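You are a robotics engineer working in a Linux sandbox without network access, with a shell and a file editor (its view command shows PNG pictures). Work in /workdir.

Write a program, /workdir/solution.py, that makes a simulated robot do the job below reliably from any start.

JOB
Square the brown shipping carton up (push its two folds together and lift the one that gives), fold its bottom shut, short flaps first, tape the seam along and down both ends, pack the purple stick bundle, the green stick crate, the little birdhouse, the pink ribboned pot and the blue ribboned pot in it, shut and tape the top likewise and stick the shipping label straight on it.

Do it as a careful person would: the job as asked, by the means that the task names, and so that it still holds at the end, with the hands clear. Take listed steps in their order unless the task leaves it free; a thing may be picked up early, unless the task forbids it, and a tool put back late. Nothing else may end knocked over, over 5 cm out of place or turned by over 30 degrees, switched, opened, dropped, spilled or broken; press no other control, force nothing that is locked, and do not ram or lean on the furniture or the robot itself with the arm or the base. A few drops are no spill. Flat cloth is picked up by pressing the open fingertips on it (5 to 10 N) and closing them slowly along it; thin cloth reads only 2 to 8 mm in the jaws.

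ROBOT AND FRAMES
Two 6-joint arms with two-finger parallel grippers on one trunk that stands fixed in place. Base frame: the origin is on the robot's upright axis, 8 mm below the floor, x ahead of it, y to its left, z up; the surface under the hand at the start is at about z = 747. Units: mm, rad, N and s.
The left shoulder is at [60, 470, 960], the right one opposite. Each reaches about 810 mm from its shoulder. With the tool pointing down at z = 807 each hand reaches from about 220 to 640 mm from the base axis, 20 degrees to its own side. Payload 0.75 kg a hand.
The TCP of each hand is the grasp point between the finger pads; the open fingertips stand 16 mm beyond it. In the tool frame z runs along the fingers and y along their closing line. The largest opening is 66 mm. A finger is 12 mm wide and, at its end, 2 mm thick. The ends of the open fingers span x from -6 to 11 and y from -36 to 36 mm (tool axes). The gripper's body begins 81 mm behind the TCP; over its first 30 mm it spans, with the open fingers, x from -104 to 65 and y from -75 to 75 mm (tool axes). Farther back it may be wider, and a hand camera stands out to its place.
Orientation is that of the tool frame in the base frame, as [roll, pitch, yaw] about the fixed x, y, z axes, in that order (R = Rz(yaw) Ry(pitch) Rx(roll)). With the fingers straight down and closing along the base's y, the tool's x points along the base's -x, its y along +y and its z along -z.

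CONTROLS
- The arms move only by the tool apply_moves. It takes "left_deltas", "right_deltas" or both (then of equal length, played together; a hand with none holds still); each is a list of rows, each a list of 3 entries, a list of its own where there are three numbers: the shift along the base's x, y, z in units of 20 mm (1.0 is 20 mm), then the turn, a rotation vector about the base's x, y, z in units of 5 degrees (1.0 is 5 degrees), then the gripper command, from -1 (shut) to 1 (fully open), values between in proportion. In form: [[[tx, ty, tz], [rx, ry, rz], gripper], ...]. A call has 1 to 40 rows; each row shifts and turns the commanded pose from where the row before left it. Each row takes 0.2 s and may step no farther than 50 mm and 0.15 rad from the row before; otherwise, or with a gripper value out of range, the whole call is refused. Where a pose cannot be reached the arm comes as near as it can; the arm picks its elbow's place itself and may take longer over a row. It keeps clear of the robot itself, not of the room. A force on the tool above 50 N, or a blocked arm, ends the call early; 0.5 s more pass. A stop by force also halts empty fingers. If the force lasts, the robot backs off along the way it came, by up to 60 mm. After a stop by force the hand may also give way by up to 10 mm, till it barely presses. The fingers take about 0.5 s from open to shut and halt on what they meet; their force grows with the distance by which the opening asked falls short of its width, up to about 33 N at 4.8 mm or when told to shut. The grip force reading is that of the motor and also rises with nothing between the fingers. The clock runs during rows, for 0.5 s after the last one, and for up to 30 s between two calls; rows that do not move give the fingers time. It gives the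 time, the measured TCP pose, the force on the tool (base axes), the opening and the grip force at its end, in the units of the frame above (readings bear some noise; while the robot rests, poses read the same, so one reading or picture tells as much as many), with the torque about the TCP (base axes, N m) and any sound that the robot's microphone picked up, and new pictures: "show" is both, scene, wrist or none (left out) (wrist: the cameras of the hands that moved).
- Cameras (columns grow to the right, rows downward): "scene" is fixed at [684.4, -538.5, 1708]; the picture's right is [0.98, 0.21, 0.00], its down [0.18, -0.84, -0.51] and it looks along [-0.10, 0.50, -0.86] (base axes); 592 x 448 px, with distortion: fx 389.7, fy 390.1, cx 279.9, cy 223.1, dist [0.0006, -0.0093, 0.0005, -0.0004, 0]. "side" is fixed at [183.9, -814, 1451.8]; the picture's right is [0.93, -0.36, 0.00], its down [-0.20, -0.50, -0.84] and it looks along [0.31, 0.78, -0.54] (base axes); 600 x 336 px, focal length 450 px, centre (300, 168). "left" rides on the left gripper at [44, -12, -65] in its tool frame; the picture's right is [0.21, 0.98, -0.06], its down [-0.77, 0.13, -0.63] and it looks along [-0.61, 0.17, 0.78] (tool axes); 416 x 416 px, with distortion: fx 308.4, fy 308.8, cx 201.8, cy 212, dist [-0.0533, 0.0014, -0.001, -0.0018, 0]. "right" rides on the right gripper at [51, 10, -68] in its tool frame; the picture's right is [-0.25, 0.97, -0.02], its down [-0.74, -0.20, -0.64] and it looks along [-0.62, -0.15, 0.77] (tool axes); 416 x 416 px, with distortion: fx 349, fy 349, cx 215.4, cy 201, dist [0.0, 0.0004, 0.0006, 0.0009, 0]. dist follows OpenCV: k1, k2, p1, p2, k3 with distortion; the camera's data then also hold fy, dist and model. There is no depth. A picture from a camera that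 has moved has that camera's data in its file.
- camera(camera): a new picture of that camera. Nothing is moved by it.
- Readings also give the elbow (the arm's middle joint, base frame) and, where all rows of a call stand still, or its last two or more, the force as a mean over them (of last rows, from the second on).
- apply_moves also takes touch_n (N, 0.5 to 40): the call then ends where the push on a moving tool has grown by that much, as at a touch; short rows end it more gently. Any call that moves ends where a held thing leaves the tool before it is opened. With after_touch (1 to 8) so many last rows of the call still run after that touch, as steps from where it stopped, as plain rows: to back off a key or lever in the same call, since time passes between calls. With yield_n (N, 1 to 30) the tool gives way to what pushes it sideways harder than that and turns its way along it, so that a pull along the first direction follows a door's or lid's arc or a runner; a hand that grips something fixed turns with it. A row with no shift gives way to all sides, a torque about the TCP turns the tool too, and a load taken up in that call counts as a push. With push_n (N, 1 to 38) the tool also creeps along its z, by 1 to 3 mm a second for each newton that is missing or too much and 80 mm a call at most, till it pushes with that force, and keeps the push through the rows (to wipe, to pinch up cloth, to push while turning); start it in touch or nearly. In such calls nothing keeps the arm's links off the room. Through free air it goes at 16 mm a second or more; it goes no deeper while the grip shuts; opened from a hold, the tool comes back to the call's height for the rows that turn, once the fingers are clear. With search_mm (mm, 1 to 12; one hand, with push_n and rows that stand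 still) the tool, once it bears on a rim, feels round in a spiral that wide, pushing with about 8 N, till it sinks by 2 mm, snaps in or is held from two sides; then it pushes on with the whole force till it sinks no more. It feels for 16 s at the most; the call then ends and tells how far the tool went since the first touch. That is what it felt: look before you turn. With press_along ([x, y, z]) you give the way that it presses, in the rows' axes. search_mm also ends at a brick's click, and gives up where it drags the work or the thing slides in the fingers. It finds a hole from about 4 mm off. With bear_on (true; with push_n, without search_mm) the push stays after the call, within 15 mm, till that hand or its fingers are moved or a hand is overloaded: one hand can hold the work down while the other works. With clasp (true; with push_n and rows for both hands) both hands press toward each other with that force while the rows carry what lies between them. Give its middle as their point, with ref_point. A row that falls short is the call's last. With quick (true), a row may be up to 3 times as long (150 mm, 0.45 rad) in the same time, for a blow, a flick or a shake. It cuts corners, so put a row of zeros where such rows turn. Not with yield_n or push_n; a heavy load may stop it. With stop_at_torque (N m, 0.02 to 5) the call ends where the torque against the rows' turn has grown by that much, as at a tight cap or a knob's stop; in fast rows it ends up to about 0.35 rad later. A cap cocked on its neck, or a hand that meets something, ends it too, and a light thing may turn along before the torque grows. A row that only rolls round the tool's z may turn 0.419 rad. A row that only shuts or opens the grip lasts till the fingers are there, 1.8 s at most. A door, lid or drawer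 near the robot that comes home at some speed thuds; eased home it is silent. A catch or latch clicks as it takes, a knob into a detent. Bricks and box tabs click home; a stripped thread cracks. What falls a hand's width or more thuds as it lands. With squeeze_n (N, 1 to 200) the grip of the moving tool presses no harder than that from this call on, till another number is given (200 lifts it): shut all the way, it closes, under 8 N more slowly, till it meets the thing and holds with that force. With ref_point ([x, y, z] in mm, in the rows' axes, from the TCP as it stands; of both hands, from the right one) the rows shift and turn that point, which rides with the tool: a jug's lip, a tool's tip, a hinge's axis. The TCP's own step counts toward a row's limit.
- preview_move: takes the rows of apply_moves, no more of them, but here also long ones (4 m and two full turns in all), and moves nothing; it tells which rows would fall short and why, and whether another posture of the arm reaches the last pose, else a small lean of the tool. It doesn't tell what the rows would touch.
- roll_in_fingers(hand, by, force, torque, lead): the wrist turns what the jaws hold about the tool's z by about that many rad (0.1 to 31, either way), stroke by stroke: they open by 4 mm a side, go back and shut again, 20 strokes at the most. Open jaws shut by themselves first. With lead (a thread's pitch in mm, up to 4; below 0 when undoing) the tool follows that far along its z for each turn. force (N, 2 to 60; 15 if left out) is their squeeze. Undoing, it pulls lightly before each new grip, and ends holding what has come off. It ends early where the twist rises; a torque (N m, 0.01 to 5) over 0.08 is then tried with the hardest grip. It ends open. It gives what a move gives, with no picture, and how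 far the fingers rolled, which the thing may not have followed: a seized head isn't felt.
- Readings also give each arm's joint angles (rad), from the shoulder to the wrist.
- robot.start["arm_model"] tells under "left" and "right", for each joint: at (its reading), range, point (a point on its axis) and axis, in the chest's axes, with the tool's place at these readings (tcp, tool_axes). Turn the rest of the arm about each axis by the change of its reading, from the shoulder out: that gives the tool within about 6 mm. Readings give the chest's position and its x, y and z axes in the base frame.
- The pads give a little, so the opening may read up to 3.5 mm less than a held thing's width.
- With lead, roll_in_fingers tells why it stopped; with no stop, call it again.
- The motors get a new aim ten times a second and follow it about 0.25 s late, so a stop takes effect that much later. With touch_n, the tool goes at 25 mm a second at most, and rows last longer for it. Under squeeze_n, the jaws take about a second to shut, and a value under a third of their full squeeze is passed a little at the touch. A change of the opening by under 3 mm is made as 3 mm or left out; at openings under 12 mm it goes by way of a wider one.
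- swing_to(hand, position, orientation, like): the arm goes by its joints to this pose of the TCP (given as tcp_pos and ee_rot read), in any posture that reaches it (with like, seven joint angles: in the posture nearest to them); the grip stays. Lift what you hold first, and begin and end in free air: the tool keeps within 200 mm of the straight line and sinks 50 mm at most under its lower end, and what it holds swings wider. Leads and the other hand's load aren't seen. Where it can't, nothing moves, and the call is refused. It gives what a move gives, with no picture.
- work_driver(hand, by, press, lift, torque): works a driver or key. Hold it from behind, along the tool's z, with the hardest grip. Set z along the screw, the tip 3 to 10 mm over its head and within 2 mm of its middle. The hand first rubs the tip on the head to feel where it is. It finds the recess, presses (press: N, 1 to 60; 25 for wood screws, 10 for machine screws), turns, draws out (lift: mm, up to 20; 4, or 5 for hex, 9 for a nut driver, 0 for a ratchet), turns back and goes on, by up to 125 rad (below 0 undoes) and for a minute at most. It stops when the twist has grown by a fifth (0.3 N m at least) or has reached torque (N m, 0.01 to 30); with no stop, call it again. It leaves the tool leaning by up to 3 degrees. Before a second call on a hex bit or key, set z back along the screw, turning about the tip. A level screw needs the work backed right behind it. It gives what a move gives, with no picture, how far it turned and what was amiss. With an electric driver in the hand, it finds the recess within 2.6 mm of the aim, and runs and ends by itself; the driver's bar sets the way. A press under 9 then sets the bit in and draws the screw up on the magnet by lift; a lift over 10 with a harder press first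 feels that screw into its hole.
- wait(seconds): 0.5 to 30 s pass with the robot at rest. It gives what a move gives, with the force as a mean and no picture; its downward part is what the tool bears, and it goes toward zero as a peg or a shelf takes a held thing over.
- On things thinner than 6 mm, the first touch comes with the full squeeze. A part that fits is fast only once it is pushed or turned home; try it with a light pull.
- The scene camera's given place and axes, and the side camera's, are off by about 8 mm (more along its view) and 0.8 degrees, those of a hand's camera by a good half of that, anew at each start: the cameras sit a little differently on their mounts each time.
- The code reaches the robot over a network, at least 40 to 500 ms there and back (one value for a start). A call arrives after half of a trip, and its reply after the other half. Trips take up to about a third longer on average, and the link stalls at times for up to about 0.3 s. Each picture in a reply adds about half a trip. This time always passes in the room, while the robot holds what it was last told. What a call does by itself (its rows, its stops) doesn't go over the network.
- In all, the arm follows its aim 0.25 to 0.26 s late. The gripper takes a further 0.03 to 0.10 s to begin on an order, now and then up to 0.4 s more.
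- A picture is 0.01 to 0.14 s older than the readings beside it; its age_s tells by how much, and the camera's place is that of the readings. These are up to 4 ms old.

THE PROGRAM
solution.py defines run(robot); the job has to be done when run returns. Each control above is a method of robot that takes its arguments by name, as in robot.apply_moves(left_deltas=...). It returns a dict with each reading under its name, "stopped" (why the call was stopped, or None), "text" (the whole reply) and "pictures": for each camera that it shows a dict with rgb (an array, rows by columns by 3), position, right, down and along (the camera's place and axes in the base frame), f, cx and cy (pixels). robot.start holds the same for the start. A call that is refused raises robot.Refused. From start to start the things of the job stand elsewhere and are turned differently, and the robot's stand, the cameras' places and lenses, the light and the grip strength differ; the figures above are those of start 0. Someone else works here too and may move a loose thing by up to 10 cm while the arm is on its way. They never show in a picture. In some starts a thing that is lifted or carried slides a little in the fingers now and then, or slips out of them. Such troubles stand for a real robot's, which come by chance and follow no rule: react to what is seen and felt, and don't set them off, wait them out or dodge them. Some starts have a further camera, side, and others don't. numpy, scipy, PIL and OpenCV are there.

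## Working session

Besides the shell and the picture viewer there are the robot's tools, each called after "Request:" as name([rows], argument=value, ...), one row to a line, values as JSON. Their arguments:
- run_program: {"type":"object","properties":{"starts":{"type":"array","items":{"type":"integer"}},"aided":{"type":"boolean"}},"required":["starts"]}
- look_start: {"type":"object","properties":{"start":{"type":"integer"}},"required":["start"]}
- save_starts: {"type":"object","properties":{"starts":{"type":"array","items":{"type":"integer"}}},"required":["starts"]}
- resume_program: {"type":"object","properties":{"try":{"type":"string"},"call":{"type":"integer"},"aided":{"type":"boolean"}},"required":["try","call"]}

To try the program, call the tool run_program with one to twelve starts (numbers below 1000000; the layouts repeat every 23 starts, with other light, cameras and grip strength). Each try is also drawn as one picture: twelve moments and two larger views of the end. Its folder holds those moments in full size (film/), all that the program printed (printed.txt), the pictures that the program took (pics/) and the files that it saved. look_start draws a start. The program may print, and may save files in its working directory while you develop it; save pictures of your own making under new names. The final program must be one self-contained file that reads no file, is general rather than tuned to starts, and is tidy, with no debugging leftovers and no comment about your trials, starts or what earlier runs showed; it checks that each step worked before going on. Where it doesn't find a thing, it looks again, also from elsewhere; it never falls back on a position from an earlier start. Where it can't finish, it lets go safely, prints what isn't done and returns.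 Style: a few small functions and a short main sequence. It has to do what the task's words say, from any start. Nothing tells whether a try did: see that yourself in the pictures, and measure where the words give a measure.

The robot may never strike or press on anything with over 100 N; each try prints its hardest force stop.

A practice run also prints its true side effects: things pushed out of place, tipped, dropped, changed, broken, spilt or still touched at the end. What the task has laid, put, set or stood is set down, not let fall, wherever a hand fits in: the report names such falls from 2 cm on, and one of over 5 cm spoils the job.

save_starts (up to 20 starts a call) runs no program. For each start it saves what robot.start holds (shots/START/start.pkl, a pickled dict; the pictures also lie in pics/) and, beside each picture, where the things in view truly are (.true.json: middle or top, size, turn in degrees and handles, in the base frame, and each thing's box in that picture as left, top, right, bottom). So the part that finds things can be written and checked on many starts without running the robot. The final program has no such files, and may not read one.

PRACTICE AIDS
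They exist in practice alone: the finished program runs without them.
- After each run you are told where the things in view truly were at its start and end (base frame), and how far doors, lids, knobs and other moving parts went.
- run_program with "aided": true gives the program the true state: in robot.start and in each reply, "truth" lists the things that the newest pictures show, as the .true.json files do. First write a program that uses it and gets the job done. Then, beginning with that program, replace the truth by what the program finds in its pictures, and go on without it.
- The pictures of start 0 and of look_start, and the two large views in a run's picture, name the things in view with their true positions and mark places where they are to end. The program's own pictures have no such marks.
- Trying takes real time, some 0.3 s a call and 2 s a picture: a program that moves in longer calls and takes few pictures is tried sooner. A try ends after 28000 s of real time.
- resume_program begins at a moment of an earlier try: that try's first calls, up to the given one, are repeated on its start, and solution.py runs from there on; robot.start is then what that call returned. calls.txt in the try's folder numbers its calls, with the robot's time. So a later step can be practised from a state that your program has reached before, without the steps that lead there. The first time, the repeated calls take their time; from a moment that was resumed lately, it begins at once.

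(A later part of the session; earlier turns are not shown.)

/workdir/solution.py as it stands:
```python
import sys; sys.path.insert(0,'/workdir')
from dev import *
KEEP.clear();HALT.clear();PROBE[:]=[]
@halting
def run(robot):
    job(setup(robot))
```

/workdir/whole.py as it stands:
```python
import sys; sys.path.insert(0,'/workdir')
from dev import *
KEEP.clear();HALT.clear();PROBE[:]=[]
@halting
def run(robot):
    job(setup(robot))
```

```bash
cd /workdir; cat src/i_tape.py; cat tails.py
```

```text
# ---------------------------------------------------------------- taping

ROLLER = vec(140, -50, 0)
SWING = 4.5  # degrees by which the gun has swung for each mm by which the jaws are pried open
HARDEST = 1.5  # times the usual push
# The roller's place along the seam and above the lid, the gun's tilt, and its push along the seam and upward.
UP_FIRST_END = [(-185, 30, -42), (-175, -41, -42), (-150, -41, -42), *[(-136, -41, -42, 7.5)] * 2, (-136, -17, -42, 8),
                (-136, 0, -42, 8.5)]
ONTO_LID = [(-136, 12, -38, 3), (-133, 29, -32), (-111, 28, -30), (-111, 15, -30, 0, -1), (-109, 15, -28, 0, -6),
            (-50, 15, 0, 2, -7)]
TO_MIDDLE = [(15, 15, 0, 2, -7)]
TO_LAST_END = [(70, 15, 15, 2, -7), (116, 15, 40, 2, -6), (130, 15, 48, 2), (147, 13, 55, 2)]
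DOWN_LAST_END = [(148, -9, 68), (136, -9, 78, -7.5), (136, -42, 78, -8.5)]
TEARING_OFF = [(150, -28, 52), (155, 30, 30), (160, 85, 20)]
RETURNING = [(60, 90, 10), (-100, 90, -15)]


def rolling(rig, rows, most_tilt=90):
    """Steps that lead the gun's roller in the plane of the seam; it tapes toward the left wall."""
    def step(along, height, tilt, forward=0, upward=0):
        R = turn(X, -np.sign(tilt) * min(abs(tilt), most_tilt + height / 3)) @ axes(-X, x=-Z)
        gun = rig.carton.pose @ placed(ROLLER, vec(2, along, LID + height), R)
        return Step(gun @ rig.right.hold, None, rig.carton.pose.R @ vec(0, forward, upward))

    return [step(*row) for row in rows]


def along_wall(rig, rows):
    """The way along an end wall with the gun as level as reach and room allow; so it pries the jaws open least."""
    def stretch(way):
        return max(EASY_REACH, *(np.linalg.norm(step.to(-Z * HAND) - rig.right.mount) for step in way))

    ways = sorted((rolling(rig, rows, most_tilt) for most_tilt in range(92, 35, -2)), key=stretch)
    return rig.choose(rig.right, ways, ("carton", "other arm", *rig.packed), 10, -60)


def take_gun(rig):
    """Picks the gun up and brings it to the first end of the seam."""
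    right = rig.right
    pick_up(rig, right, "tape gun", [GUN_GRIP])
    expect(right.width < 22.7, "the tape gun sits askew in the fingers")
    hoist(rig, right)
    rig.travel({right: [along_wall(rig, UP_FIRST_END), rolling(rig, ONTO_LID + TO_LAST_END), along_wall(rig, DOWN_LAST_END)]})


def sight_gun(rig):
    """Notes how far the gun has sagged sideways in the fingers; the hand on the seam sees the tape on its roller."""
    right, view = rig.right, snap(rig, rig.left);left_shot(rig,view)
    spots = (right.pose @ GUN_GRIP.inv)(ROLLER + grid((-6, 0, 6), (-6, 0, 6), range(-68, 68))).reshape(9, -1, 3)
    tint = np.log(view.sample(view.rgb, spots).mean(0) + 4) @ (1, 0, -1)
    match = np.convolve(tint, np.repeat((-2, 1, -2), (12, 48, 12)) / 48, "valid")
    sag = (match.argmax() - 32) * (match.max() > 0.25);log('   sag',sag,'%.2f'%match.max())
    right.hold = GUN_GRIP @ Pose(R=spin(-Y * sag / GUN_GRIP.inv(ROLLER)[0]))
    right.contact, right.cargo = right.hold.inv(ROLLER), (right.hold.inv @ GUN_GRIP)(right.cargo)


def steady(rig, spot, heading):
    """Has the left hand bear on a spot of the lid, unless it is about there already."""
    left, box = rig.left, rig.carton.pose
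    if np.linalg.norm(left.goal(TIP) - box(spot)) > 45:
        ways = (pressing(box(spot), OPEN, 20, box.yaw + heading + more, GRIPPING_SLANT, -1) for more in (0, 15, 30))
        way = rig.choose(left, ways, ("carton", "other arm"))
        rig.go(left, left.goal, left.goal + Z * 35, speed=60)
        rig.travel({left: way})
        rig.go(left, way[0], speed=60)
    rig.go(left, Step(left.aim, None, Z * min(left.force[2], -20)))


def lead_gun(rig, step, push=1):
    """Pressed on a wall, the gun swings and pries the jaws open; the hand turns it back, without pushing harder."""
    right, force = rig.right, step.force * push
    swing = SWING * np.clip(right.width - right.gripped_width, 0, 2) * np.sign(right.force @ rig.carton.pose.R[:, 1] + 1)
    lag = step.to.R @ (turn(Z, -swing) @ right.contact - right.contact)
    goal = step.to @ Pose(R=turn(Z, swing)) + force * (force @ lag) / max(force @ force, 1)
    braced(rig, right, Step(goal, None, force), speed=35)


def press_tape(rig, way, push):
    """Rolls the gun along a way, and presses harder at its end until tape is heard coming off the roll.

    Returns the push to go on with, or 0 if no tape came."""
    rig.heard.clear()
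    while push <= HARDEST:
        for step in way:
            lead_gun(rig, step, push)
        log('   roller',ints(rig.carton.pose.inv(rig.right.pose(rig.right.contact))-Z*LID),'%.1f'%(rig.right.width-rig.right.gripped_width),push)
        if any("rip" in sounds for sounds in rig.heard):
            return HARDEST if push > 1 else 1
        way, push = way[-1:], push + 0.25
    return 0


def lay_tape(rig, way):
    push = press_tape(rig, way, 1)
    expect(push, "no tape comes off the roll")
    return push


def tape_tints(views, box):
    """At spots along the seam and down both ends: how much redder the seam looks than the card beside it."""
    spots = [Pose((0, along, LID)) for along in range(-108, 109, 12)]
    spots += [Pose((0, end * (HALF_LENGTH + 2), LID - down), turn(X, -90 * end)) for end in (-1, 1) for down in (8, 19, 30)]
    patches = np.array([grid(x + np.arange(-8, 9, 2), range(-5, 6), (0,)) for x in (-12, 12, -40, 40)])
    tints = np.zeros(len(spots))
    for (k, spot), view in product(enumerate(box.pose @ spot for spot in spots), views):
        if unit(view.pose.p - spot.p) @ spot.R[:, 2] > 0.25:
            clear = view.sample(evidence(view, "brown pale red"), spot(patches)).min(1) > 0.5
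            tint = np.log(view.sample(view.rgb, spot(patches)).mean(1) + 1) @ (1, -1, 0)
            tints[k] = max(tints[k], *(tint[:2] - tint[2:]) * clear[:2] * clear[2:])
    return tints


def run_tape(rig):
    """Tapes up one end, along the seam that the left hand holds shut, and down the other end."""
    steady(rig, (0, 62, LID), 90)
    take_gun(rig)
    sight_gun(rig);gun_in_hand(rig)
    up, down = along_wall(rig, UP_FIRST_END), along_wall(rig, DOWN_LAST_END);log('   tilts',*[round(np.degrees(np.arctan2(-g.R[1,0],-g.R[2,0]))) for g in [rig.carton.pose.inv@s.to@rig.right.hold.inv for s in up[3:]+down]])
    push = lay_tape(rig, up[:-2])
    lead_gun(rig, up[-1], press_tape(rig, up[-2:-1], push) or push)
    for rows in (ONTO_LID, TO_MIDDLE):
        lay_tape(rig, rolling(rig, rows))
    steady(rig, (62, 45, LID), 0)
    lay_tape(rig, rolling(rig, TO_LAST_END))
    press_tape(rig, down[-1:], lay_tape(rig, down[:-1]))
    braced(rig, rig.right, rolling(rig, TEARING_OFF), speed=35);gun_in_hand(rig)
    rig.go(rig.right, rolling(rig, RETURNING))


def tape_seam(rig, space):
    """Tapes the seam, puts the gun back clear of a space and makes sure that the tape is all there."""
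    left, right = rig.arms
    persist(rig, run_tape, [right])
    rig.go(left, left.goal, left.goal + Z * 60)
    park(rig, left)
    put_back(rig, right, rig.gun_home, space)
    views = see_shut(rig, rig.arms);log('tints',ints(tape_tints(views, rig.carton)[[0,9,18,19,20,21,22]]*100) if views[0] else '')
    expect(tape_tints(views, rig.carton).min() > 0.05, "the tape does not cover the seam and both ends")
from dev import *
import re,glob,pickle,sys
def tails(views,box):
    out=[]
    for end in (-1,1):
        spot=box.pose@Pose((0,end*(HALF_LENGTH+2),LID),turn(X,-90*end))
        v=max(views,key=lambda v:unit(v.pose.p-spot.p)@spot.R[:,2])
        P=np.array([[(x,end*(HALF_LENGTH+2),LID-z) for x in range(-50,51)] for z in range(0,100)],float)
        t=np.log(v.sample(v.rgb,box.pose(P)).astype(float)+1)@(1,-1,0)
        p=ndimage.uniform_filter1d(t[:,35:66].mean(1)-(t[:,:18].mean(1)+t[:,-18:].mean(1))/2,3)
        k=12+np.argmax(np.r_[p[12:]<0.06,True]);out.append(int(k))
    return out
for t in sys.argv[1:]:
  for d in sorted(glob.glob(f'runs/{t}_start*')):
    L=open(d+'/log.txt').read().split('\n');r=[]
    for i,l in enumerate(L):
        if 'grip tape gun' in l: r=[]
        if 'roller [' in l and ' w ' not in l or ' end [' in l or 'gun True' in l: r.append(re.search(r'\[.*?\]',l).group(0))
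        if l.startswith('tints'):
            n=[int(x.split()[0]) for x in L[i-3:i] if ' box ' in x][-1]
            views,guess,box=pickle.load(open(f'{d}/box{n:04d}.pkl','rb'))
            print(d[5:],n,int(box.pose.p[2]),tails(views,box),r[0],r[1],r[-3],r[-2],r[-1])
```

```bash
cd /workdir; cp whole.py solution.py
```

```text
(no output)
```

Request:
run_program(starts=[120,121,122,123,124,125,127,128,129,131,132,134], aided=true)

```text
start 120: the program ran to its end; ended at 1739 s after 784 calls; force stops 0; side effects: pc carton front bottom is still touched; picture: runs/166_start120/film.png
truly, at the start (base frame, mm): brown shipping carton middle [429.0, 104.0, 733.0], turned -90.0 degrees; purple stick bundle middle [643.0, 146.0, 743.0], turned -100.0 degrees; brown shipping carton inside top [384.0, 105.0, 820.0], turned -90.0 degrees; green stick crate middle [353.0, 312.0, 747.0], turned 9.0 degrees; little birdhouse middle [646.0, 320.0, 762.0], turned -153.0 degrees; pink ribboned pot middle [451.0, 269.0, 762.0], turned 93.0 degrees; blue ribboned pot middle [412.0, 410.0, 762.0], turned -10.0 degrees; shipping label middle [690.0, -314.0, 806.0], turned -88.0 degrees; brown shipping carton back bottom flap middle [334.0, -65.0, 743.0], turned to 0.0 degrees (shut 90.0, open 0.0); brown shipping carton back wall middle [428.0, -66.0, 743.0], turned to 178.0 degrees (shut 90.0, open 0.0); brown shipping carton back top flap middle [522.0, -66.0, 743.0], turned to 0.0 degrees (shut 90.0, open 0.0); brown shipping carton front bottom flap middle [335.0, 105.0, 733.0], turned to 0.0 degrees (shut 90.0, open 0.0); brown shipping carton left bottom flap middle [339.0, 140.0, 740.0], turned to 0.0 degrees (shut 90.0, open 0.0); brown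 shipping carton left wall middle [429.0, 139.0, 740.0], turned to 2.0 degrees (shut 90.0, open 0.0); brown shipping carton front top flap middle [523.0, 104.0, 733.0], turned to 0.0 degrees (shut 90.0, open 0.0); brown shipping carton left top flap middle [519.0, 139.0, 740.0], turned to 0.0 degrees (shut 90.0, open 0.0)
truly, at the end (base frame, mm): brown shipping carton middle [363.0, -100.0, 868.0], turned -37.0 degrees; purple stick bundle middle [644.0, 159.0, 743.0], turned -18.0 degrees; brown shipping carton inside top [416.0, -31.0, 912.0], turned -37.0 degrees; green stick crate middle [353.0, 312.0, 747.0], turned 9.0 degrees; little birdhouse middle [646.0, 320.0, 762.0], turned -153.0 degrees; pink ribboned pot middle [451.0, 340.0, 762.0], turned 95.0 degrees; blue ribboned pot middle [412.0, 410.0, 762.0], turned -10.0 degrees; shipping label middle [690.0, -314.0, 806.0], turned -88.0 degrees; brown shipping carton left bottom flap middle [354.0, 14.0, 914.0], turned to 89.9 degrees (shut 90.0, open 0.0); brown shipping carton front bottom flap middle [389.0, -66.0, 918.0], turned to 90.2 degrees (shut 90.0, open 0.0); red tape gun middle [467.0, -345.0, 760.0], turned -34.0 degrees; brown shipping carton back bottom flap middle [446.0, 1.0, 918.0], turned to 90.2 degrees (shut 90.0, open 0.0); brown shipping carton left wall middle [320.0, 41.0, 868.0], turned to 88.3 degrees (shut 90.0, open 0.0); brown shipping carton back wall middle [472.0, 35.0, 868.0], turned to 91.7 degrees (shut 90.0, open 0.0); brown shipping carton left top flap middle [320.0, 41.0, 778.0], turned to 0.0 degrees (shut 90.0, open 0.0); brown shipping carton front top flap middle [363.0, -100.0, 774.0], turned to -0.3 degrees (shut 90.0, open 0.0)
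truly, parts that move: brown shipping carton back bottom flap turns from 90 (shut) to 0 (open) degrees: 0 at the start, -2.6 to 90.3 on the way, 90.2 at the end; brown shipping carton back wall turns from 90 (shut) to 0 (open) degrees: 178 at the start, 90 to 178 on the way, 91.7 at the end; brown shipping carton back top flap turns from 90 (shut) to 0 (open) degrees: 0 at the start, -1.5 to 1 on the way, -0.3 at the end; brown shipping carton front bottom flap turns from 90 (shut) to 0 (open) degrees: 0 at the start, -0.2 to 90.3 on the way, 90.2 at the end; brown shipping carton left bottom flap turns from 90 (shut) to 0 (open) degrees: 0 at the start, -0.6 to 96.9 on the way, 89.9 at the end; brown shipping carton left wall turns from 90 (shut) to 0 (open) degrees: 2 at the start, 2 to 90 on the way, 88.3 at the end; brown shipping carton front top flap turns from 90 (shut) to 0 (open) degrees: 0 at the start, -0.5 to 1.6 on the way, -0.3 at the end; brown shipping carton left top flap turns from 90 (shut) to 0 (open) degrees: 0 at the start, 0 to 0 on the way, 0 at the end

start 121: the program ran to its end; ended at 2558 s after 1311 calls; force stops 0; side effects: none; picture: runs/166_start121/film.png
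truly, at the start (base frame, mm): brown shipping carton middle [394.0, -118.0, 735.0], turned -81.0 degrees; purple stick bundle middle [375.0, 45.0, 746.0], turned -174.0 degrees; brown shipping carton inside top [350.0, -125.0, 822.0], turned -81.0 degrees; green stick crate middle [484.0, 112.0, 750.0], turned 178.0 degrees; little birdhouse middle [602.0, 25.0, 765.0], turned -90.0 degrees; pink ribboned pot middle [617.0, 179.0, 764.0], turned 133.0 degrees; blue ribboned pot middle [606.0, -208.0, 764.0], turned -114.0 degrees; shipping label middle [651.0, -456.0, 809.0], turned -107.0 degrees; brown shipping carton back wall middle [419.0, -286.0, 745.0], turned to 178.0 degrees (shut 90.0, open 0.0); brown shipping carton back bottom flap middle [326.0, -300.0, 745.0], turned to 0.0 degrees (shut 90.0, open 0.0); brown shipping carton back top flap middle [512.0, -272.0, 745.0], turned to 0.0 degrees (shut 90.0, open 0.0); brown shipping carton left wall middle [389.0, -83.0, 742.0], turned to 2.0 degrees (shut 90.0, open 0.0); brown shipping carton left bottom flap middle [300.0, -97.0, 742.0], turned to 0.0 degrees (shut 90.0, open 0.0); red tape gun middle [382.0, -518.0, 763.0], turned -17.0 degrees; brown shipping carton left top flap middle [477.0, -70.0, 742.0], turned to 0.0 degrees (shut 90.0, open 0.0); brown shipping carton front bottom flap middle [301.0, -132.0, 735.0], turned to 0.0 degrees (shut 90.0, open 0.0)
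truly, at the end (base frame, mm): brown shipping carton middle [445.0, 14.0, 786.0], turned -43.0 degrees; purple stick bundle middle [439.0, -60.0, 753.0], turned 168.0 degrees; brown shipping carton inside top [386.0, -50.0, 741.0], turned -43.0 degrees; green stick crate middle [343.0, -31.0, 757.0], turned 107.0 degrees; little birdhouse middle [405.0, 0.0, 771.0], turned -56.0 degrees; pink ribboned pot middle [365.0, -99.0, 770.0], turned 36.0 degrees; blue ribboned pot middle [439.0, -119.0, 771.0], turned 164.0 degrees; shipping label middle [357.0, -85.0, 839.0], turned 47.0 degrees; red tape gun middle [386.0, -520.0, 763.0], turned -29.0 degrees; brown shipping carton back top flap middle [358.0, -84.0, 837.0], turned to 90.2 degrees (shut 90.0, open 0.0); brown shipping carton back wall middle [329.0, -116.0, 786.0], turned to 90.9 degrees (shut 90.0, open 0.0); brown shipping carton right top flap middle [444.0, -105.0, 833.0], turned to 89.9 degrees (shut 90.0, open 0.0)
truly, parts that move: brown shipping carton back wall turns from 90 (shut) to 0 (open) degrees: 178 at the start, 90.8 to 178 on the way, 90.9 at the end; brown shipping carton back bottom flap turns from 90 (shut) to 0 (open) degrees: 0 at the start, -4.9 to 90.3 on the way, 90 at the end; brown shipping carton back top flap turns from 90 (shut) to 0 (open) degrees: 0 at the start, -83.4 to 90.3 on the way, 90.2 at the end; brown shipping carton left wall turns from 90 (shut) to 0 (open) degrees: 2 at the start, 2 to 89.2 on the way, 89.1 at the end; brown shipping carton left bottom flap turns from 90 (shut) to 0 (open) degrees: 0 at the start, 0 to 100.1 on the way, 89.7 at the end; brown shipping carton left top flap turns from 90 (shut) to 0 (open) degrees: 0 at the start, -81.9 to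 97.5 on the way, 89.9 at the end; brown shipping carton front bottom flap turns from 90 (shut) to 0 (open) degrees: 0 at the start, 0 to 90.3 on the way, 90 at the end; brown shipping carton front top flap turns from 90 (shut) to 0 (open) degrees: 0 at the start, -88.3 to 90.3 on the way, 90.2 at the end

start 122: the program ran to its end; ended at 1791 s after 772 calls; force stops 0; side effects: none; picture: runs/166_start122/film.png
truly, at the start (base frame, mm): purple stick bundle middle [338.0, 268.0, 745.0], turned -67.0 degrees; brown shipping carton inside top [383.0, 71.0, 821.0], turned -85.0 degrees; green stick crate middle [441.0, 288.0, 749.0], turned 172.0 degrees; little birdhouse middle [619.0, 355.0, 764.0], turned -35.0 degrees; pink ribboned pot middle [545.0, 377.0, 763.0], turned -1.0 degrees; blue ribboned pot middle [417.0, 375.0, 763.0], turned -140.0 degrees; shipping label middle [727.0, -280.0, 808.0], turned -89.0 degrees; brown shipping carton back bottom flap middle [349.0, -103.0, 744.0], turned to 0.0 degrees (shut 90.0, open 0.0); brown shipping carton back wall middle [442.0, -95.0, 744.0], turned to 178.0 degrees (shut 90.0, open 0.0); brown shipping carton front bottom flap middle [334.0, 66.0, 735.0], turned to 0.0 degrees (shut 90.0, open 0.0); brown shipping carton left bottom flap middle [335.0, 102.0, 741.0], turned to 0.0 degrees (shut 90.0, open 0.0); brown shipping carton left wall middle [425.0, 109.0, 741.0], turned to 2.0 degrees (shut 90.0, open 0.0); brown shipping carton back top flap middle [536.0, -87.0, 744.0], turned to 0.0 degrees (shut 90.0, open 0.0); brown shipping carton front top flap middle [521.0, 82.0, 735.0], turned to 0.0 degrees (shut 90.0, open 0.0); brown shipping carton left top flap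 middle [515.0, 117.0, 741.0], turned to 0.0 degrees (shut 90.0, open 0.0); red tape gun middle [481.0, -293.0, 762.0], turned -7.0 degrees
truly, at the end (base frame, mm): brown shipping carton middle [331.0, -83.0, 869.0], turned -44.0 degrees; purple stick bundle middle [337.0, 285.0, 745.0], turned -56.0 degrees; brown shipping carton inside top [391.0, -20.0, 914.0], turned -44.0 degrees; green stick crate middle [441.0, 288.0, 749.0], turned 172.0 degrees; little birdhouse middle [619.0, 355.0, 764.0], turned -35.0 degrees; pink ribboned pot middle [545.0, 377.0, 763.0], turned -1.0 degrees; blue ribboned pot middle [417.0, 375.0, 763.0], turned -140.0 degrees; shipping label middle [727.0, -280.0, 808.0], turned -89.0 degrees; teal satin reel middle [460.0, -522.0, 741.0], turned -88.0 degrees; red tape gun middle [491.0, -296.0, 762.0], turned -10.0 degrees; brown shipping carton front bottom flap middle [361.0, -52.0, 920.0], turned to 90.2 degrees (shut 90.0, open 0.0); orange satin reel middle [467.0, -600.0, 741.0], turned -88.0 degrees; brown shipping carton right bottom flap middle [451.0, -76.0, 916.0], turned to 90.0 degrees (shut 90.0, open 0.0); brown shipping carton left wall middle [306.0, 62.0, 869.0], turned to 87.8 degrees (shut 90.0, open 0.0); brown shipping carton left bottom flap middle [336.0, 31.0, 916.0], turned to 90.0 degrees (shut 90.0, open 0.0)
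truly, parts that move: brown shipping carton back bottom flap turns from 90 (shut) to 0 (open) degrees: 0 at the start, -4.4 to 90.3 on the way, 90.3 at the end; brown shipping carton back wall turns from 90 (shut) to 0 (open) degrees: 178 at the start, 91.6 to 178 on the way, 92.2 at the end; brown shipping carton front bottom flap turns from 90 (shut) to 0 (open) degrees: 0 at the start, 0 to 90.3 on the way, 90.2 at the end; brown shipping carton left bottom flap turns from 90 (shut) to 0 (open) degrees: 0 at the start, -1.5 to 95.3 on the way, 90 at the end; brown shipping carton left wall turns from 90 (shut) to 0 (open) degrees: 2 at the start, 2 to 88.4 on the way, 87.8 at the end; brown shipping carton back top flap turns from 90 (shut) to 0 (open) degrees: 0 at the start, -1.9 to 1.9 on the way, 1.1 at the end; brown shipping carton front top flap turns from 90 (shut) to 0 (open) degrees: 0 at the start, -0.9 to 1.6 on the way, 0.2 at the end; brown shipping carton left top flap turns from 90 (shut) to 0 (open) degrees: 0 at the start, 0 to 0 on the way, 0 at the end

start 123: the program ran to its end; ended at 1781 s after 825 calls; force stops 0; side effects: none; picture: runs/166_start123/film.png
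truly, at the start (base frame, mm): brown shipping carton middle [468.0, 18.0, 741.0], turned -109.0 degrees; purple stick bundle middle [356.0, 221.0, 751.0], turned -153.0 degrees; brown shipping carton inside top [426.0, 33.0, 827.0], turned -109.0 degrees; green stick crate middle [577.0, 159.0, 755.0], turned 60.0 degrees; little birdhouse middle [522.0, 293.0, 770.0], turned -19.0 degrees; pink ribboned pot middle [514.0, 184.0, 769.0], turned -129.0 degrees; blue ribboned pot middle [291.0, 123.0, 769.0], turned -174.0 degrees; shipping label middle [684.0, -391.0, 814.0], turned -89.0 degrees; brown shipping carton back bottom flap middle [323.0, -111.0, 751.0], turned to 0.0 degrees (shut 90.0, open 0.0); brown shipping carton back wall middle [411.0, -142.0, 751.0], turned to 178.0 degrees (shut 90.0, open 0.0); brown shipping carton front bottom flap middle [379.0, 49.0, 741.0], turned to 0.0 degrees (shut 90.0, open 0.0); brown shipping carton back top flap middle [500.0, -174.0, 751.0], turned to 0.0 degrees (shut 90.0, open 0.0); brown shipping carton left bottom flap middle [395.0, 81.0, 748.0], turned to 0.0 degrees (shut 90.0, open 0.0); brown shipping carton left wall middle [480.0, 51.0, 748.0], turned to 2.0 degrees (shut 90.0, open 0.0); brown shipping carton front top flap middle [556.0, -13.0, 741.0], turned to 0.0 degrees (shut 90.0, open 0.0); brown shipping carton left top flap middle [564.0, 21.0, 748.0], turned to 0.0 degrees (shut 90.0, open 0.0)
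truly, at the end (base frame, mm): brown shipping carton middle [356.0, -104.0, 875.0], turned -36.0 degrees; purple stick bundle middle [356.0, 221.0, 751.0], turned -153.0 degrees; brown shipping carton inside top [407.0, -34.0, 920.0], turned -36.0 degrees; green stick crate middle [595.0, 182.0, 755.0], turned 98.0 degrees; little birdhouse middle [522.0, 293.0, 770.0], turned -19.0 degrees; pink ribboned pot middle [597.0, 278.0, 769.0], turned -160.0 degrees; blue ribboned pot middle [265.0, 161.0, 769.0], turned -167.0 degrees; shipping label middle [684.0, -391.0, 814.0], turned -89.0 degrees; teal satin reel middle [356.0, -606.0, 747.0], turned -74.0 degrees; red tape gun middle [481.0, -363.0, 768.0], turned -7.0 degrees; brown shipping carton front bottom flap middle [381.0, -69.0, 926.0], turned to 90.2 degrees (shut 90.0, open 0.0); brown shipping carton right bottom flap middle [474.0, -80.0, 922.0], turned to 90.0 degrees (shut 90.0, open 0.0); brown shipping carton right wall middle [508.0, -106.0, 875.0], turned to 87.7 degrees (shut 90.0, open 0.0); brown shipping carton left wall middle [310.0, 35.0, 875.0], turned to 87.7 degrees (shut 90.0, open 0.0); orange satin reel middle [402.0, -703.0, 747.0], turned -90.0 degrees; brown shipping carton front top flap middle [356.0, -104.0, 782.0], turned to 0.9 degrees (shut 90.0, open 0.0)
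truly, parts that move: brown shipping carton back bottom flap turns from 90 (shut) to 0 (open) degrees: 0 at the start, -4 to 90.3 on the way, 90.3 at the end; brown shipping carton back wall turns from 90 (shut) to 0 (open) degrees: 178 at the start, 90.8 to 178 on the way, 92.3 at the end; brown shipping carton front bottom flap turns from 90 (shut) to 0 (open) degrees: 0 at the start, 0 to 90.3 on the way, 90.2 at the end; brown shipping carton back top flap turns from 90 (shut) to 0 (open) degrees: 0 at the start, -1.8 to 0.7 on the way, -1.4 at the end; brown shipping carton left bottom flap turns from 90 (shut) to 0 (open) degrees: 0 at the start, -0.6 to 95.5 on the way, 90 at the end; brown shipping carton left wall turns from 90 (shut) to 0 (open) degrees: 2 at the start, 2 to 89.2 on the way, 87.7 at the end; brown shipping carton front top flap turns from 90 (shut) to 0 (open) degrees: 0 at the start, -0.5 to 1.3 on the way, 0.9 at the end; brown shipping carton left top flap turns from 90 (shut) to 0 (open) degrees: 0 at the start, 0 to 0 on the way, -0 at the end

start 124: the program ran to its end; ended at 3163 s after 1447 calls; force stops 0; side effects: none; picture: runs/166_start124/film.png
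truly, at the start (base frame, mm): brown shipping carton middle [428.0, -76.0, 740.0], turned -80.0 degrees; purple stick bundle middle [654.0, -129.0, 750.0], turned 3.0 degrees; brown shipping carton inside top [384.0, -83.0, 827.0], turned -80.0 degrees; green stick crate middle [449.0, 122.0, 754.0], turned -139.0 degrees; little birdhouse middle [482.0, 278.0, 769.0], turned -1.0 degrees; pink ribboned pot middle [349.0, 119.0, 769.0], turned 18.0 degrees; blue ribboned pot middle [621.0, 177.0, 769.0], turned -132.0 degrees; shipping label middle [717.0, -431.0, 814.0], turned -98.0 degrees; brown shipping carton back bottom flap middle [366.0, -259.0, 750.0], turned to 0.0 degrees (shut 90.0, open 0.0); brown shipping carton back wall middle [458.0, -243.0, 750.0], turned to 178.0 degrees (shut 90.0, open 0.0); brown shipping carton front bottom flap middle [336.0, -92.0, 740.0], turned to 0.0 degrees (shut 90.0, open 0.0); brown shipping carton left bottom flap middle [334.0, -57.0, 747.0], turned to 0.0 degrees (shut 90.0, open 0.0); brown shipping carton back top flap middle [550.0, -226.0, 750.0], turned to 0.0 degrees (shut 90.0, open 0.0); brown shipping carton left wall middle [422.0, -41.0, 747.0], turned to 2.0 degrees (shut 90.0, open 0.0); brown shipping carton right top flap middle [553.0, -262.0, 743.0], turned to -0.0 degrees (shut 90.0, open 0.0); brown shipping carton front top flap middle [521.0, -59.0, 740.0], turned to 0.0 degrees (shut 90.0, open 0.0)
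truly, at the end (base frame, mm): brown shipping carton middle [451.0, 13.0, 791.0], turned -46.0 degrees; purple stick bundle middle [407.0, -98.0, 757.0], turned -92.0 degrees; brown shipping carton inside top [389.0, -48.0, 746.0], turned -46.0 degrees; pink ribboned pot middle [379.0, -70.0, 803.0], turned 35.0 degrees; blue ribboned pot middle [322.0, 3.0, 776.0], turned 56.0 degrees; shipping label middle [354.0, -69.0, 843.0], turned 44.0 degrees; red tape gun middle [472.0, -438.0, 767.0], turned -19.0 degrees; brown shipping carton back top flap middle [359.0, -80.0, 841.0], turned to 90.2 degrees (shut 90.0, open 0.0); brown shipping carton right top flap middle [444.0, -105.0, 838.0], turned to 89.9 degrees (shut 90.0, open 0.0); brown shipping carton back wall middle [328.0, -110.0, 791.0], turned to 90.6 degrees (shut 90.0, open 0.0); brown shipping carton right wall middle [475.0, -136.0, 791.0], turned to 89.4 degrees (shut 90.0, open 0.0)
truly, parts that move: brown shipping carton back bottom flap turns from 90 (shut) to 0 (open) degrees: 0 at the start, -4.2 to 90.3 on the way, 90 at the end; brown shipping carton back wall turns from 90 (shut) to 0 (open) degrees: 178 at the start, 90.5 to 178 on the way, 90.6 at the end; brown shipping carton front bottom flap turns from 90 (shut) to 0 (open) degrees: 0 at the start, -0.6 to 90.3 on the way, 90 at the end; brown shipping carton left bottom flap turns from 90 (shut) to 0 (open) degrees: 0 at the start, 0 to 90 on the way, 89.7 at the end; brown shipping carton back top flap turns from 90 (shut) to 0 (open) degrees: 0 at the start, -84.1 to 90.3 on the way, 90.2 at the end; brown shipping carton left wall turns from 90 (shut) to 0 (open) degrees: 2 at the start, 2 to 89.5 on the way, 89.4 at the end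; brown shipping carton right top flap turns from 90 (shut) to 0 (open) degrees: -0 at the start, -79.8 to 94.9 on the way, 89.9 at the end; brown shipping carton front top flap turns from 90 (shut) to 0 (open) degrees: 0 at the start, -84.6 to 90.3 on the way, 90.2 at the end

start 125: the program ran to its end; ended at 1928 s after 784 calls; force stops 0; side effects: pc carton back bottom is still touched; pc gun is still touched; picture: runs/166_start125/film.png
truly, at the start (base frame, mm): brown shipping carton middle [439.0, 58.0, 747.0], turned -91.0 degrees; purple stick bundle middle [347.0, 356.0, 757.0], turned 67.0 degrees; brown shipping carton inside top [395.0, 59.0, 833.0], turned -91.0 degrees; green stick crate middle [499.0, 278.0, 761.0], turned -31.0 degrees; little birdhouse middle [406.0, 254.0, 776.0], turned 35.0 degrees; pink ribboned pot middle [663.0, 344.0, 775.0], turned 87.0 degrees; blue ribboned pot middle [325.0, 216.0, 775.0], turned -178.0 degrees; shipping label middle [692.0, -323.0, 820.0], turned -94.0 degrees; brown shipping carton back bottom flap middle [342.0, -110.0, 756.0], turned to 0.0 degrees (shut 90.0, open 0.0); brown shipping carton back wall middle [436.0, -111.0, 756.0], turned to 178.0 degrees (shut 90.0, open 0.0); brown shipping carton front bottom flap middle [345.0, 60.0, 747.0], turned to 0.0 degrees (shut 90.0, open 0.0); brown shipping carton left bottom flap middle [350.0, 95.0, 753.0], turned to 0.0 degrees (shut 90.0, open 0.0); brown shipping carton back top flap middle [530.0, -113.0, 756.0], turned to 0.0 degrees (shut 90.0, open 0.0); brown shipping carton left wall middle [440.0, 94.0, 753.0], turned to 2.0 degrees (shut 90.0, open 0.0); brown shipping carton front top flap middle [533.0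, 57.0, 747.0], turned to 0.0 degrees (shut 90.0, open 0.0); brown shipping carton left top flap middle [530.0, 92.0, 753.0], turned to 0.0 degrees (shut 90.0, open 0.0)
truly, at the end (base frame, mm): brown shipping carton middle [332.0, -92.0, 881.0], turned -43.0 degrees; purple stick bundle middle [347.0, 356.0, 757.0], turned 67.0 degrees; brown shipping carton inside top [391.0, -29.0, 926.0], turned -43.0 degrees; green stick crate middle [499.0, 278.0, 761.0], turned -31.0 degrees; little birdhouse middle [406.0, 254.0, 776.0], turned 35.0 degrees; pink ribboned pot middle [663.0, 344.0, 775.0], turned 87.0 degrees; blue ribboned pot middle [256.0, 189.0, 769.0], turned 98.0 degrees; shipping label middle [692.0, -323.0, 820.0], turned -94.0 degrees; brown shipping carton back bottom flap middle [424.0, 0.0, 932.0], turned to 90.3 degrees (shut 90.0, open 0.0); red tape gun middle [275.0, 85.0, 1157.0], turned -54.0 degrees; brown shipping carton left bottom flap middle [335.0, 23.0, 928.0], turned to 90.0 degrees (shut 90.0, open 0.0); brown shipping carton back wall middle [454.0, 31.0, 881.0], turned to 91.5 degrees (shut 90.0, open 0.0); brown shipping carton front bottom flap middle [361.0, -61.0, 932.0], turned to 90.2 degrees (shut 90.0, open 0.0); brown shipping carton left wall middle [304.0, 53.0, 881.0], turned to 88.5 degrees (shut 90.0, open 0.0); brown shipping carton right bottom flap middle [451.0, -84.0, 928.0], turned to 90.0 degrees (shut 90.0, open 0.0); brown shipping carton back top flap middle [454.0, 31.0, 787.0], turned to -0.5 degrees (shut 90.0, open 0.0)
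truly, parts that move: brown shipping carton back bottom flap turns from 90 (shut) to 0 (open) degrees: 0 at the start, -3.4 to 90.3 on the way, 90.3 at the end; brown shipping carton back wall turns from 90 (shut) to 0 (open) degrees: 178 at the start, 91.5 to 178 on the way, 91.5 at the end; brown shipping carton front bottom flap turns from 90 (shut) to 0 (open) degrees: 0 at the start, 0 to 90.3 on the way, 90.2 at the end; brown shipping carton left bottom flap turns from 90 (shut) to 0 (open) degrees: 0 at the start, 0 to 93.9 on the way, 90 at the end; brown shipping carton back top flap turns from 90 (shut) to 0 (open) degrees: 0 at the start, -3.2 to 1.4 on the way, -0.5 at the end; brown shipping carton left wall turns from 90 (shut) to 0 (open) degrees: 2 at the start, 2 to 88.5 on the way, 88.5 at the end; brown shipping carton front top flap turns from 90 (shut) to 0 (open) degrees: 0 at the start, -1 to 2.8 on the way, -1 at the end; brown shipping carton left top flap turns from 90 (shut) to 0 (open) degrees: 0 at the start, 0 to 0 on the way, -0 at the end

start 127: the program ran to its end; ended at 2846 s after 1241 calls; force stops 1, the hardest at 50 N; side effects: none; picture: runs/166_start127/film.png
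truly, at the start (base frame, mm): brown shipping carton middle [411.0, -45.0, 736.0], turned -89.0 degrees; purple stick bundle middle [348.0, 142.0, 747.0], turned -1.0 degrees; brown shipping carton inside top [366.0, -46.0, 823.0], turned -89.0 degrees; green stick crate middle [478.0, 143.0, 751.0], turned 172.0 degrees; little birdhouse middle [693.0, 225.0, 766.0], turned 152.0 degrees; pink ribboned pot middle [613.0, 132.0, 765.0], turned 163.0 degrees; blue ribboned pot middle [479.0, 243.0, 765.0], turned -62.0 degrees; shipping label middle [658.0, -422.0, 810.0], turned -87.0 degrees; brown shipping carton front bottom flap middle [317.0, -46.0, 736.0], turned to 0.0 degrees (shut 90.0, open 0.0); brown shipping carton back bottom flap middle [318.0, -216.0, 746.0], turned to 0.0 degrees (shut 90.0, open 0.0); brown shipping carton left bottom flap middle [320.0, -11.0, 743.0], turned to 0.0 degrees (shut 90.0, open 0.0); brown shipping carton back wall middle [412.0, -215.0, 746.0], turned to 178.0 degrees (shut 90.0, open 0.0); brown shipping carton left wall middle [410.0, -10.0, 743.0], turned to 2.0 degrees (shut 90.0, open 0.0); brown shipping carton front top flap middle [505.0, -45.0, 736.0], turned to 0.0 degrees (shut 90.0, open 0.0); brown shipping carton left top flap middle [500.0, -10.0, 743.0], turned to 0.0 degrees (shut 90.0, open 0.0); brown shipping carton back top flap middle [506.0, -215.0, 746.0], turned to 0.0 degrees (shut 90.0, open 0.0)
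truly, at the end (base frame, mm): brown shipping carton middle [438.0, 11.0, 787.0], turned -45.0 degrees; purple stick bundle middle [399.0, -100.0, 754.0], turned -79.0 degrees; brown shipping carton inside top [376.0, -50.0, 742.0], turned -45.0 degrees; green stick crate middle [339.0, -19.0, 758.0], turned 179.0 degrees; little birdhouse middle [456.0, -91.0, 773.0], turned 148.0 degrees; pink ribboned pot middle [410.0, -16.0, 769.0], turned -140.0 degrees; shipping label middle [347.0, -73.0, 840.0], turned 44.0 degrees; red tape gun middle [430.0, -460.0, 764.0], turned 42.0 degrees; brown shipping carton back top flap middle [347.0, -83.0, 838.0], turned to 90.2 degrees (shut 90.0, open 0.0); brown shipping carton back wall middle [316.0, -113.0, 787.0], turned to 90.8 degrees (shut 90.0, open 0.0); teal satin reel middle [408.0, -674.0, 743.0], turned -93.0 degrees; brown shipping carton right wall middle [463.0, -138.0, 787.0], turned to 89.2 degrees (shut 90.0, open 0.0)
truly, parts that move: brown shipping carton front bottom flap turns from 90 (shut) to 0 (open) degrees: 0 at the start, 0 to 90.3 on the way, 90 at the end; brown shipping carton back bottom flap turns from 90 (shut) to 0 (open) degrees: 0 at the start, -4.6 to 90.3 on the way, 90 at the end; brown shipping carton left bottom flap turns from 90 (shut) to 0 (open) degrees: 0 at the start, -0.6 to 99.9 on the way, 89.7 at the end; brown shipping carton back wall turns from 90 (shut) to 0 (open) degrees: 178 at the start, 89.3 to 178 on the way, 90.8 at the end; brown shipping carton left wall turns from 90 (shut) to 0 (open) degrees: 2 at the start, 2 to 90.7 on the way, 89.2 at the end; brown shipping carton front top flap turns from 90 (shut) to 0 (open) degrees: 0 at the start, -80.8 to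 90.3 on the way, 90.2 at the end; brown shipping carton left top flap turns from 90 (shut) to 0 (open) degrees: 0 at the start, -76.3 to 102.9 on the way, 89.9 at the end; brown shipping carton back top flap turns from 90 (shut) to 0 (open) degrees: 0 at the start, -82.5 to 90.3 on the way, 90.2 at the end

start 128: the program ran to its end; ended at 2304 s after 1133 calls; force stops 0; side effects: none; picture: runs/166_start128/film.png
truly, at the start (base frame, mm): brown shipping carton middle [444.0, 91.0, 750.0], turned -79.0 degrees; purple stick bundle middle [652.0, 373.0, 760.0], turned 122.0 degrees; brown shipping carton inside top [400.0, 83.0, 837.0], turned -79.0 degrees; green stick crate middle [414.0, 322.0, 764.0], turned -8.0 degrees; little birdhouse middle [365.0, 420.0, 779.0], turned -122.0 degrees; pink ribboned pot middle [509.0, 397.0, 779.0], turned 141.0 degrees; blue ribboned pot middle [548.0, 270.0, 779.0], turned -89.0 degrees; shipping label middle [711.0, -287.0, 824.0], turned -47.0 degrees; brown shipping carton back bottom flap middle [384.0, -93.0, 760.0], turned to 0.0 degrees (shut 90.0, open 0.0); brown shipping carton right bottom flap middle [394.0, -127.0, 753.0], turned to -0.0 degrees (shut 90.0, open 0.0); brown shipping carton front bottom flap middle [352.0, 74.0, 750.0], turned to 0.0 degrees (shut 90.0, open 0.0); brown shipping carton back wall middle [476.0, -75.0, 760.0], turned to 178.0 degrees (shut 90.0, open 0.0); brown shipping carton left bottom flap middle [349.0, 109.0, 757.0], turned to 0.0 degrees (shut 90.0, open 0.0); brown shipping carton left wall middle [438.0, 126.0, 757.0], turned to 2.0 degrees (shut 90.0, open 0.0); brown shipping carton back top flap middle [568.0, -58.0, 760.0],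 turned to 0.0 degrees (shut 90.0, open 0.0); brown shipping carton right top flap middle [571.0, -93.0, 753.0], turned to -0.0 degrees (shut 90.0, open 0.0)
truly, at the end (base frame, mm): brown shipping carton middle [443.0, 14.0, 801.0], turned -40.0 degrees; purple stick bundle middle [356.0, -48.0, 767.0], turned 108.0 degrees; brown shipping carton inside top [387.0, -52.0, 756.0], turned -40.0 degrees; green stick crate middle [437.0, -63.0, 771.0], turned -13.0 degrees; pink ribboned pot middle [383.0, 9.0, 786.0], turned -4.0 degrees; blue ribboned pot middle [307.0, -52.0, 786.0], turned 126.0 degrees; shipping label middle [353.0, -88.0, 853.0], turned 53.0 degrees; teal satin reel middle [490.0, -507.0, 756.0], turned -84.0 degrees; red tape gun middle [450.0, -274.0, 777.0], turned 3.0 degrees; orange satin reel middle [503.0, -585.0, 756.0], turned -84.0 degrees; brown shipping carton back top flap middle [360.0, -86.0, 851.0], turned to 90.2 degrees (shut 90.0, open 0.0); brown shipping carton back wall middle [332.0, -119.0, 801.0], turned to 90.7 degrees (shut 90.0, open 0.0); brown shipping carton right top flap middle [447.0, -104.0, 848.0], turned to 89.9 degrees (shut 90.0, open 0.0)
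truly, parts that move: brown shipping carton back bottom flap turns from 90 (shut) to 0 (open) degrees: 0 at the start, -4.1 to 90.3 on the way, 90 at the end; brown shipping carton right bottom flap turns from 90 (shut) to 0 (open) degrees: -0 at the start, -0 to 106.3 on the way, 89.7 at the end; brown shipping carton front bottom flap turns from 90 (shut) to 0 (open) degrees: 0 at the start, 0 to 90.3 on the way, 90 at the end; brown shipping carton back wall turns from 90 (shut) to 0 (open) degrees: 178 at the start, 90 to 178 on the way, 90.7 at the end; brown shipping carton left bottom flap turns from 90 (shut) to 0 (open) degrees: 0 at the start, -0.1 to 97 on the way, 89.7 at the end; brown shipping carton left wall turns from 90 (shut) to 0 (open) degrees: 2 at the start, 2 to 90 on the way, 89.3 at the end; brown shipping carton back top flap turns from 90 (shut) to 0 (open) degrees: 0 at the start, -83.5 to 90.3 on the way, 90.2 at the end; brown shipping carton right top flap turns from 90 (shut) to 0 (open) degrees: -0 at the start, -81.1 to 107 on the way, 89.9 at the end

start 129: the program ran to its end; ended at 3105 s after 1470 calls; force stops 0; side effects: none; picture: runs/166_start129/film.png
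truly, at the start (base frame, mm): brown shipping carton middle [386.0, 37.0, 732.0], turned -91.0 degrees; purple stick bundle middle [316.0, 257.0, 742.0], turned -125.0 degrees; brown shipping carton inside top [341.0, 38.0, 819.0], turned -91.0 degrees; green stick crate middle [396.0, 263.0, 746.0], turned -105.0 degrees; little birdhouse middle [528.0, 343.0, 761.0], turned 27.0 degrees; pink ribboned pot middle [372.0, 377.0, 761.0], turned 89.0 degrees; blue ribboned pot middle [613.0, 141.0, 761.0], turned -29.0 degrees; shipping label middle [611.0, -391.0, 806.0], turned -98.0 degrees; brown shipping carton back bottom flap middle [288.0, -130.0, 742.0], turned to 0.0 degrees (shut 90.0, open 0.0); brown shipping carton back wall middle [382.0, -132.0, 742.0], turned to 178.0 degrees (shut 90.0, open 0.0); brown shipping carton front bottom flap middle [292.0, 40.0, 732.0], turned to 0.0 degrees (shut 90.0, open 0.0); brown shipping carton left bottom flap middle [297.0, 75.0, 739.0], turned to 0.0 degrees (shut 90.0, open 0.0); brown shipping carton left wall middle [387.0, 72.0, 739.0], turned to 2.0 degrees (shut 90.0, open 0.0); brown shipping carton back top flap middle [475.0, -135.0, 742.0], turned to 0.0 degrees (shut 90.0, open 0.0); brown shipping carton left top flap middle [476.0, 70.0, 739.0], turned to 0.0 degrees (shut 90.0, open 0.0); brown shipping carton front top flap middle [479.0, 35.0, 732.0], turned to 0.0 degrees (shut 90.0, open 0.0)
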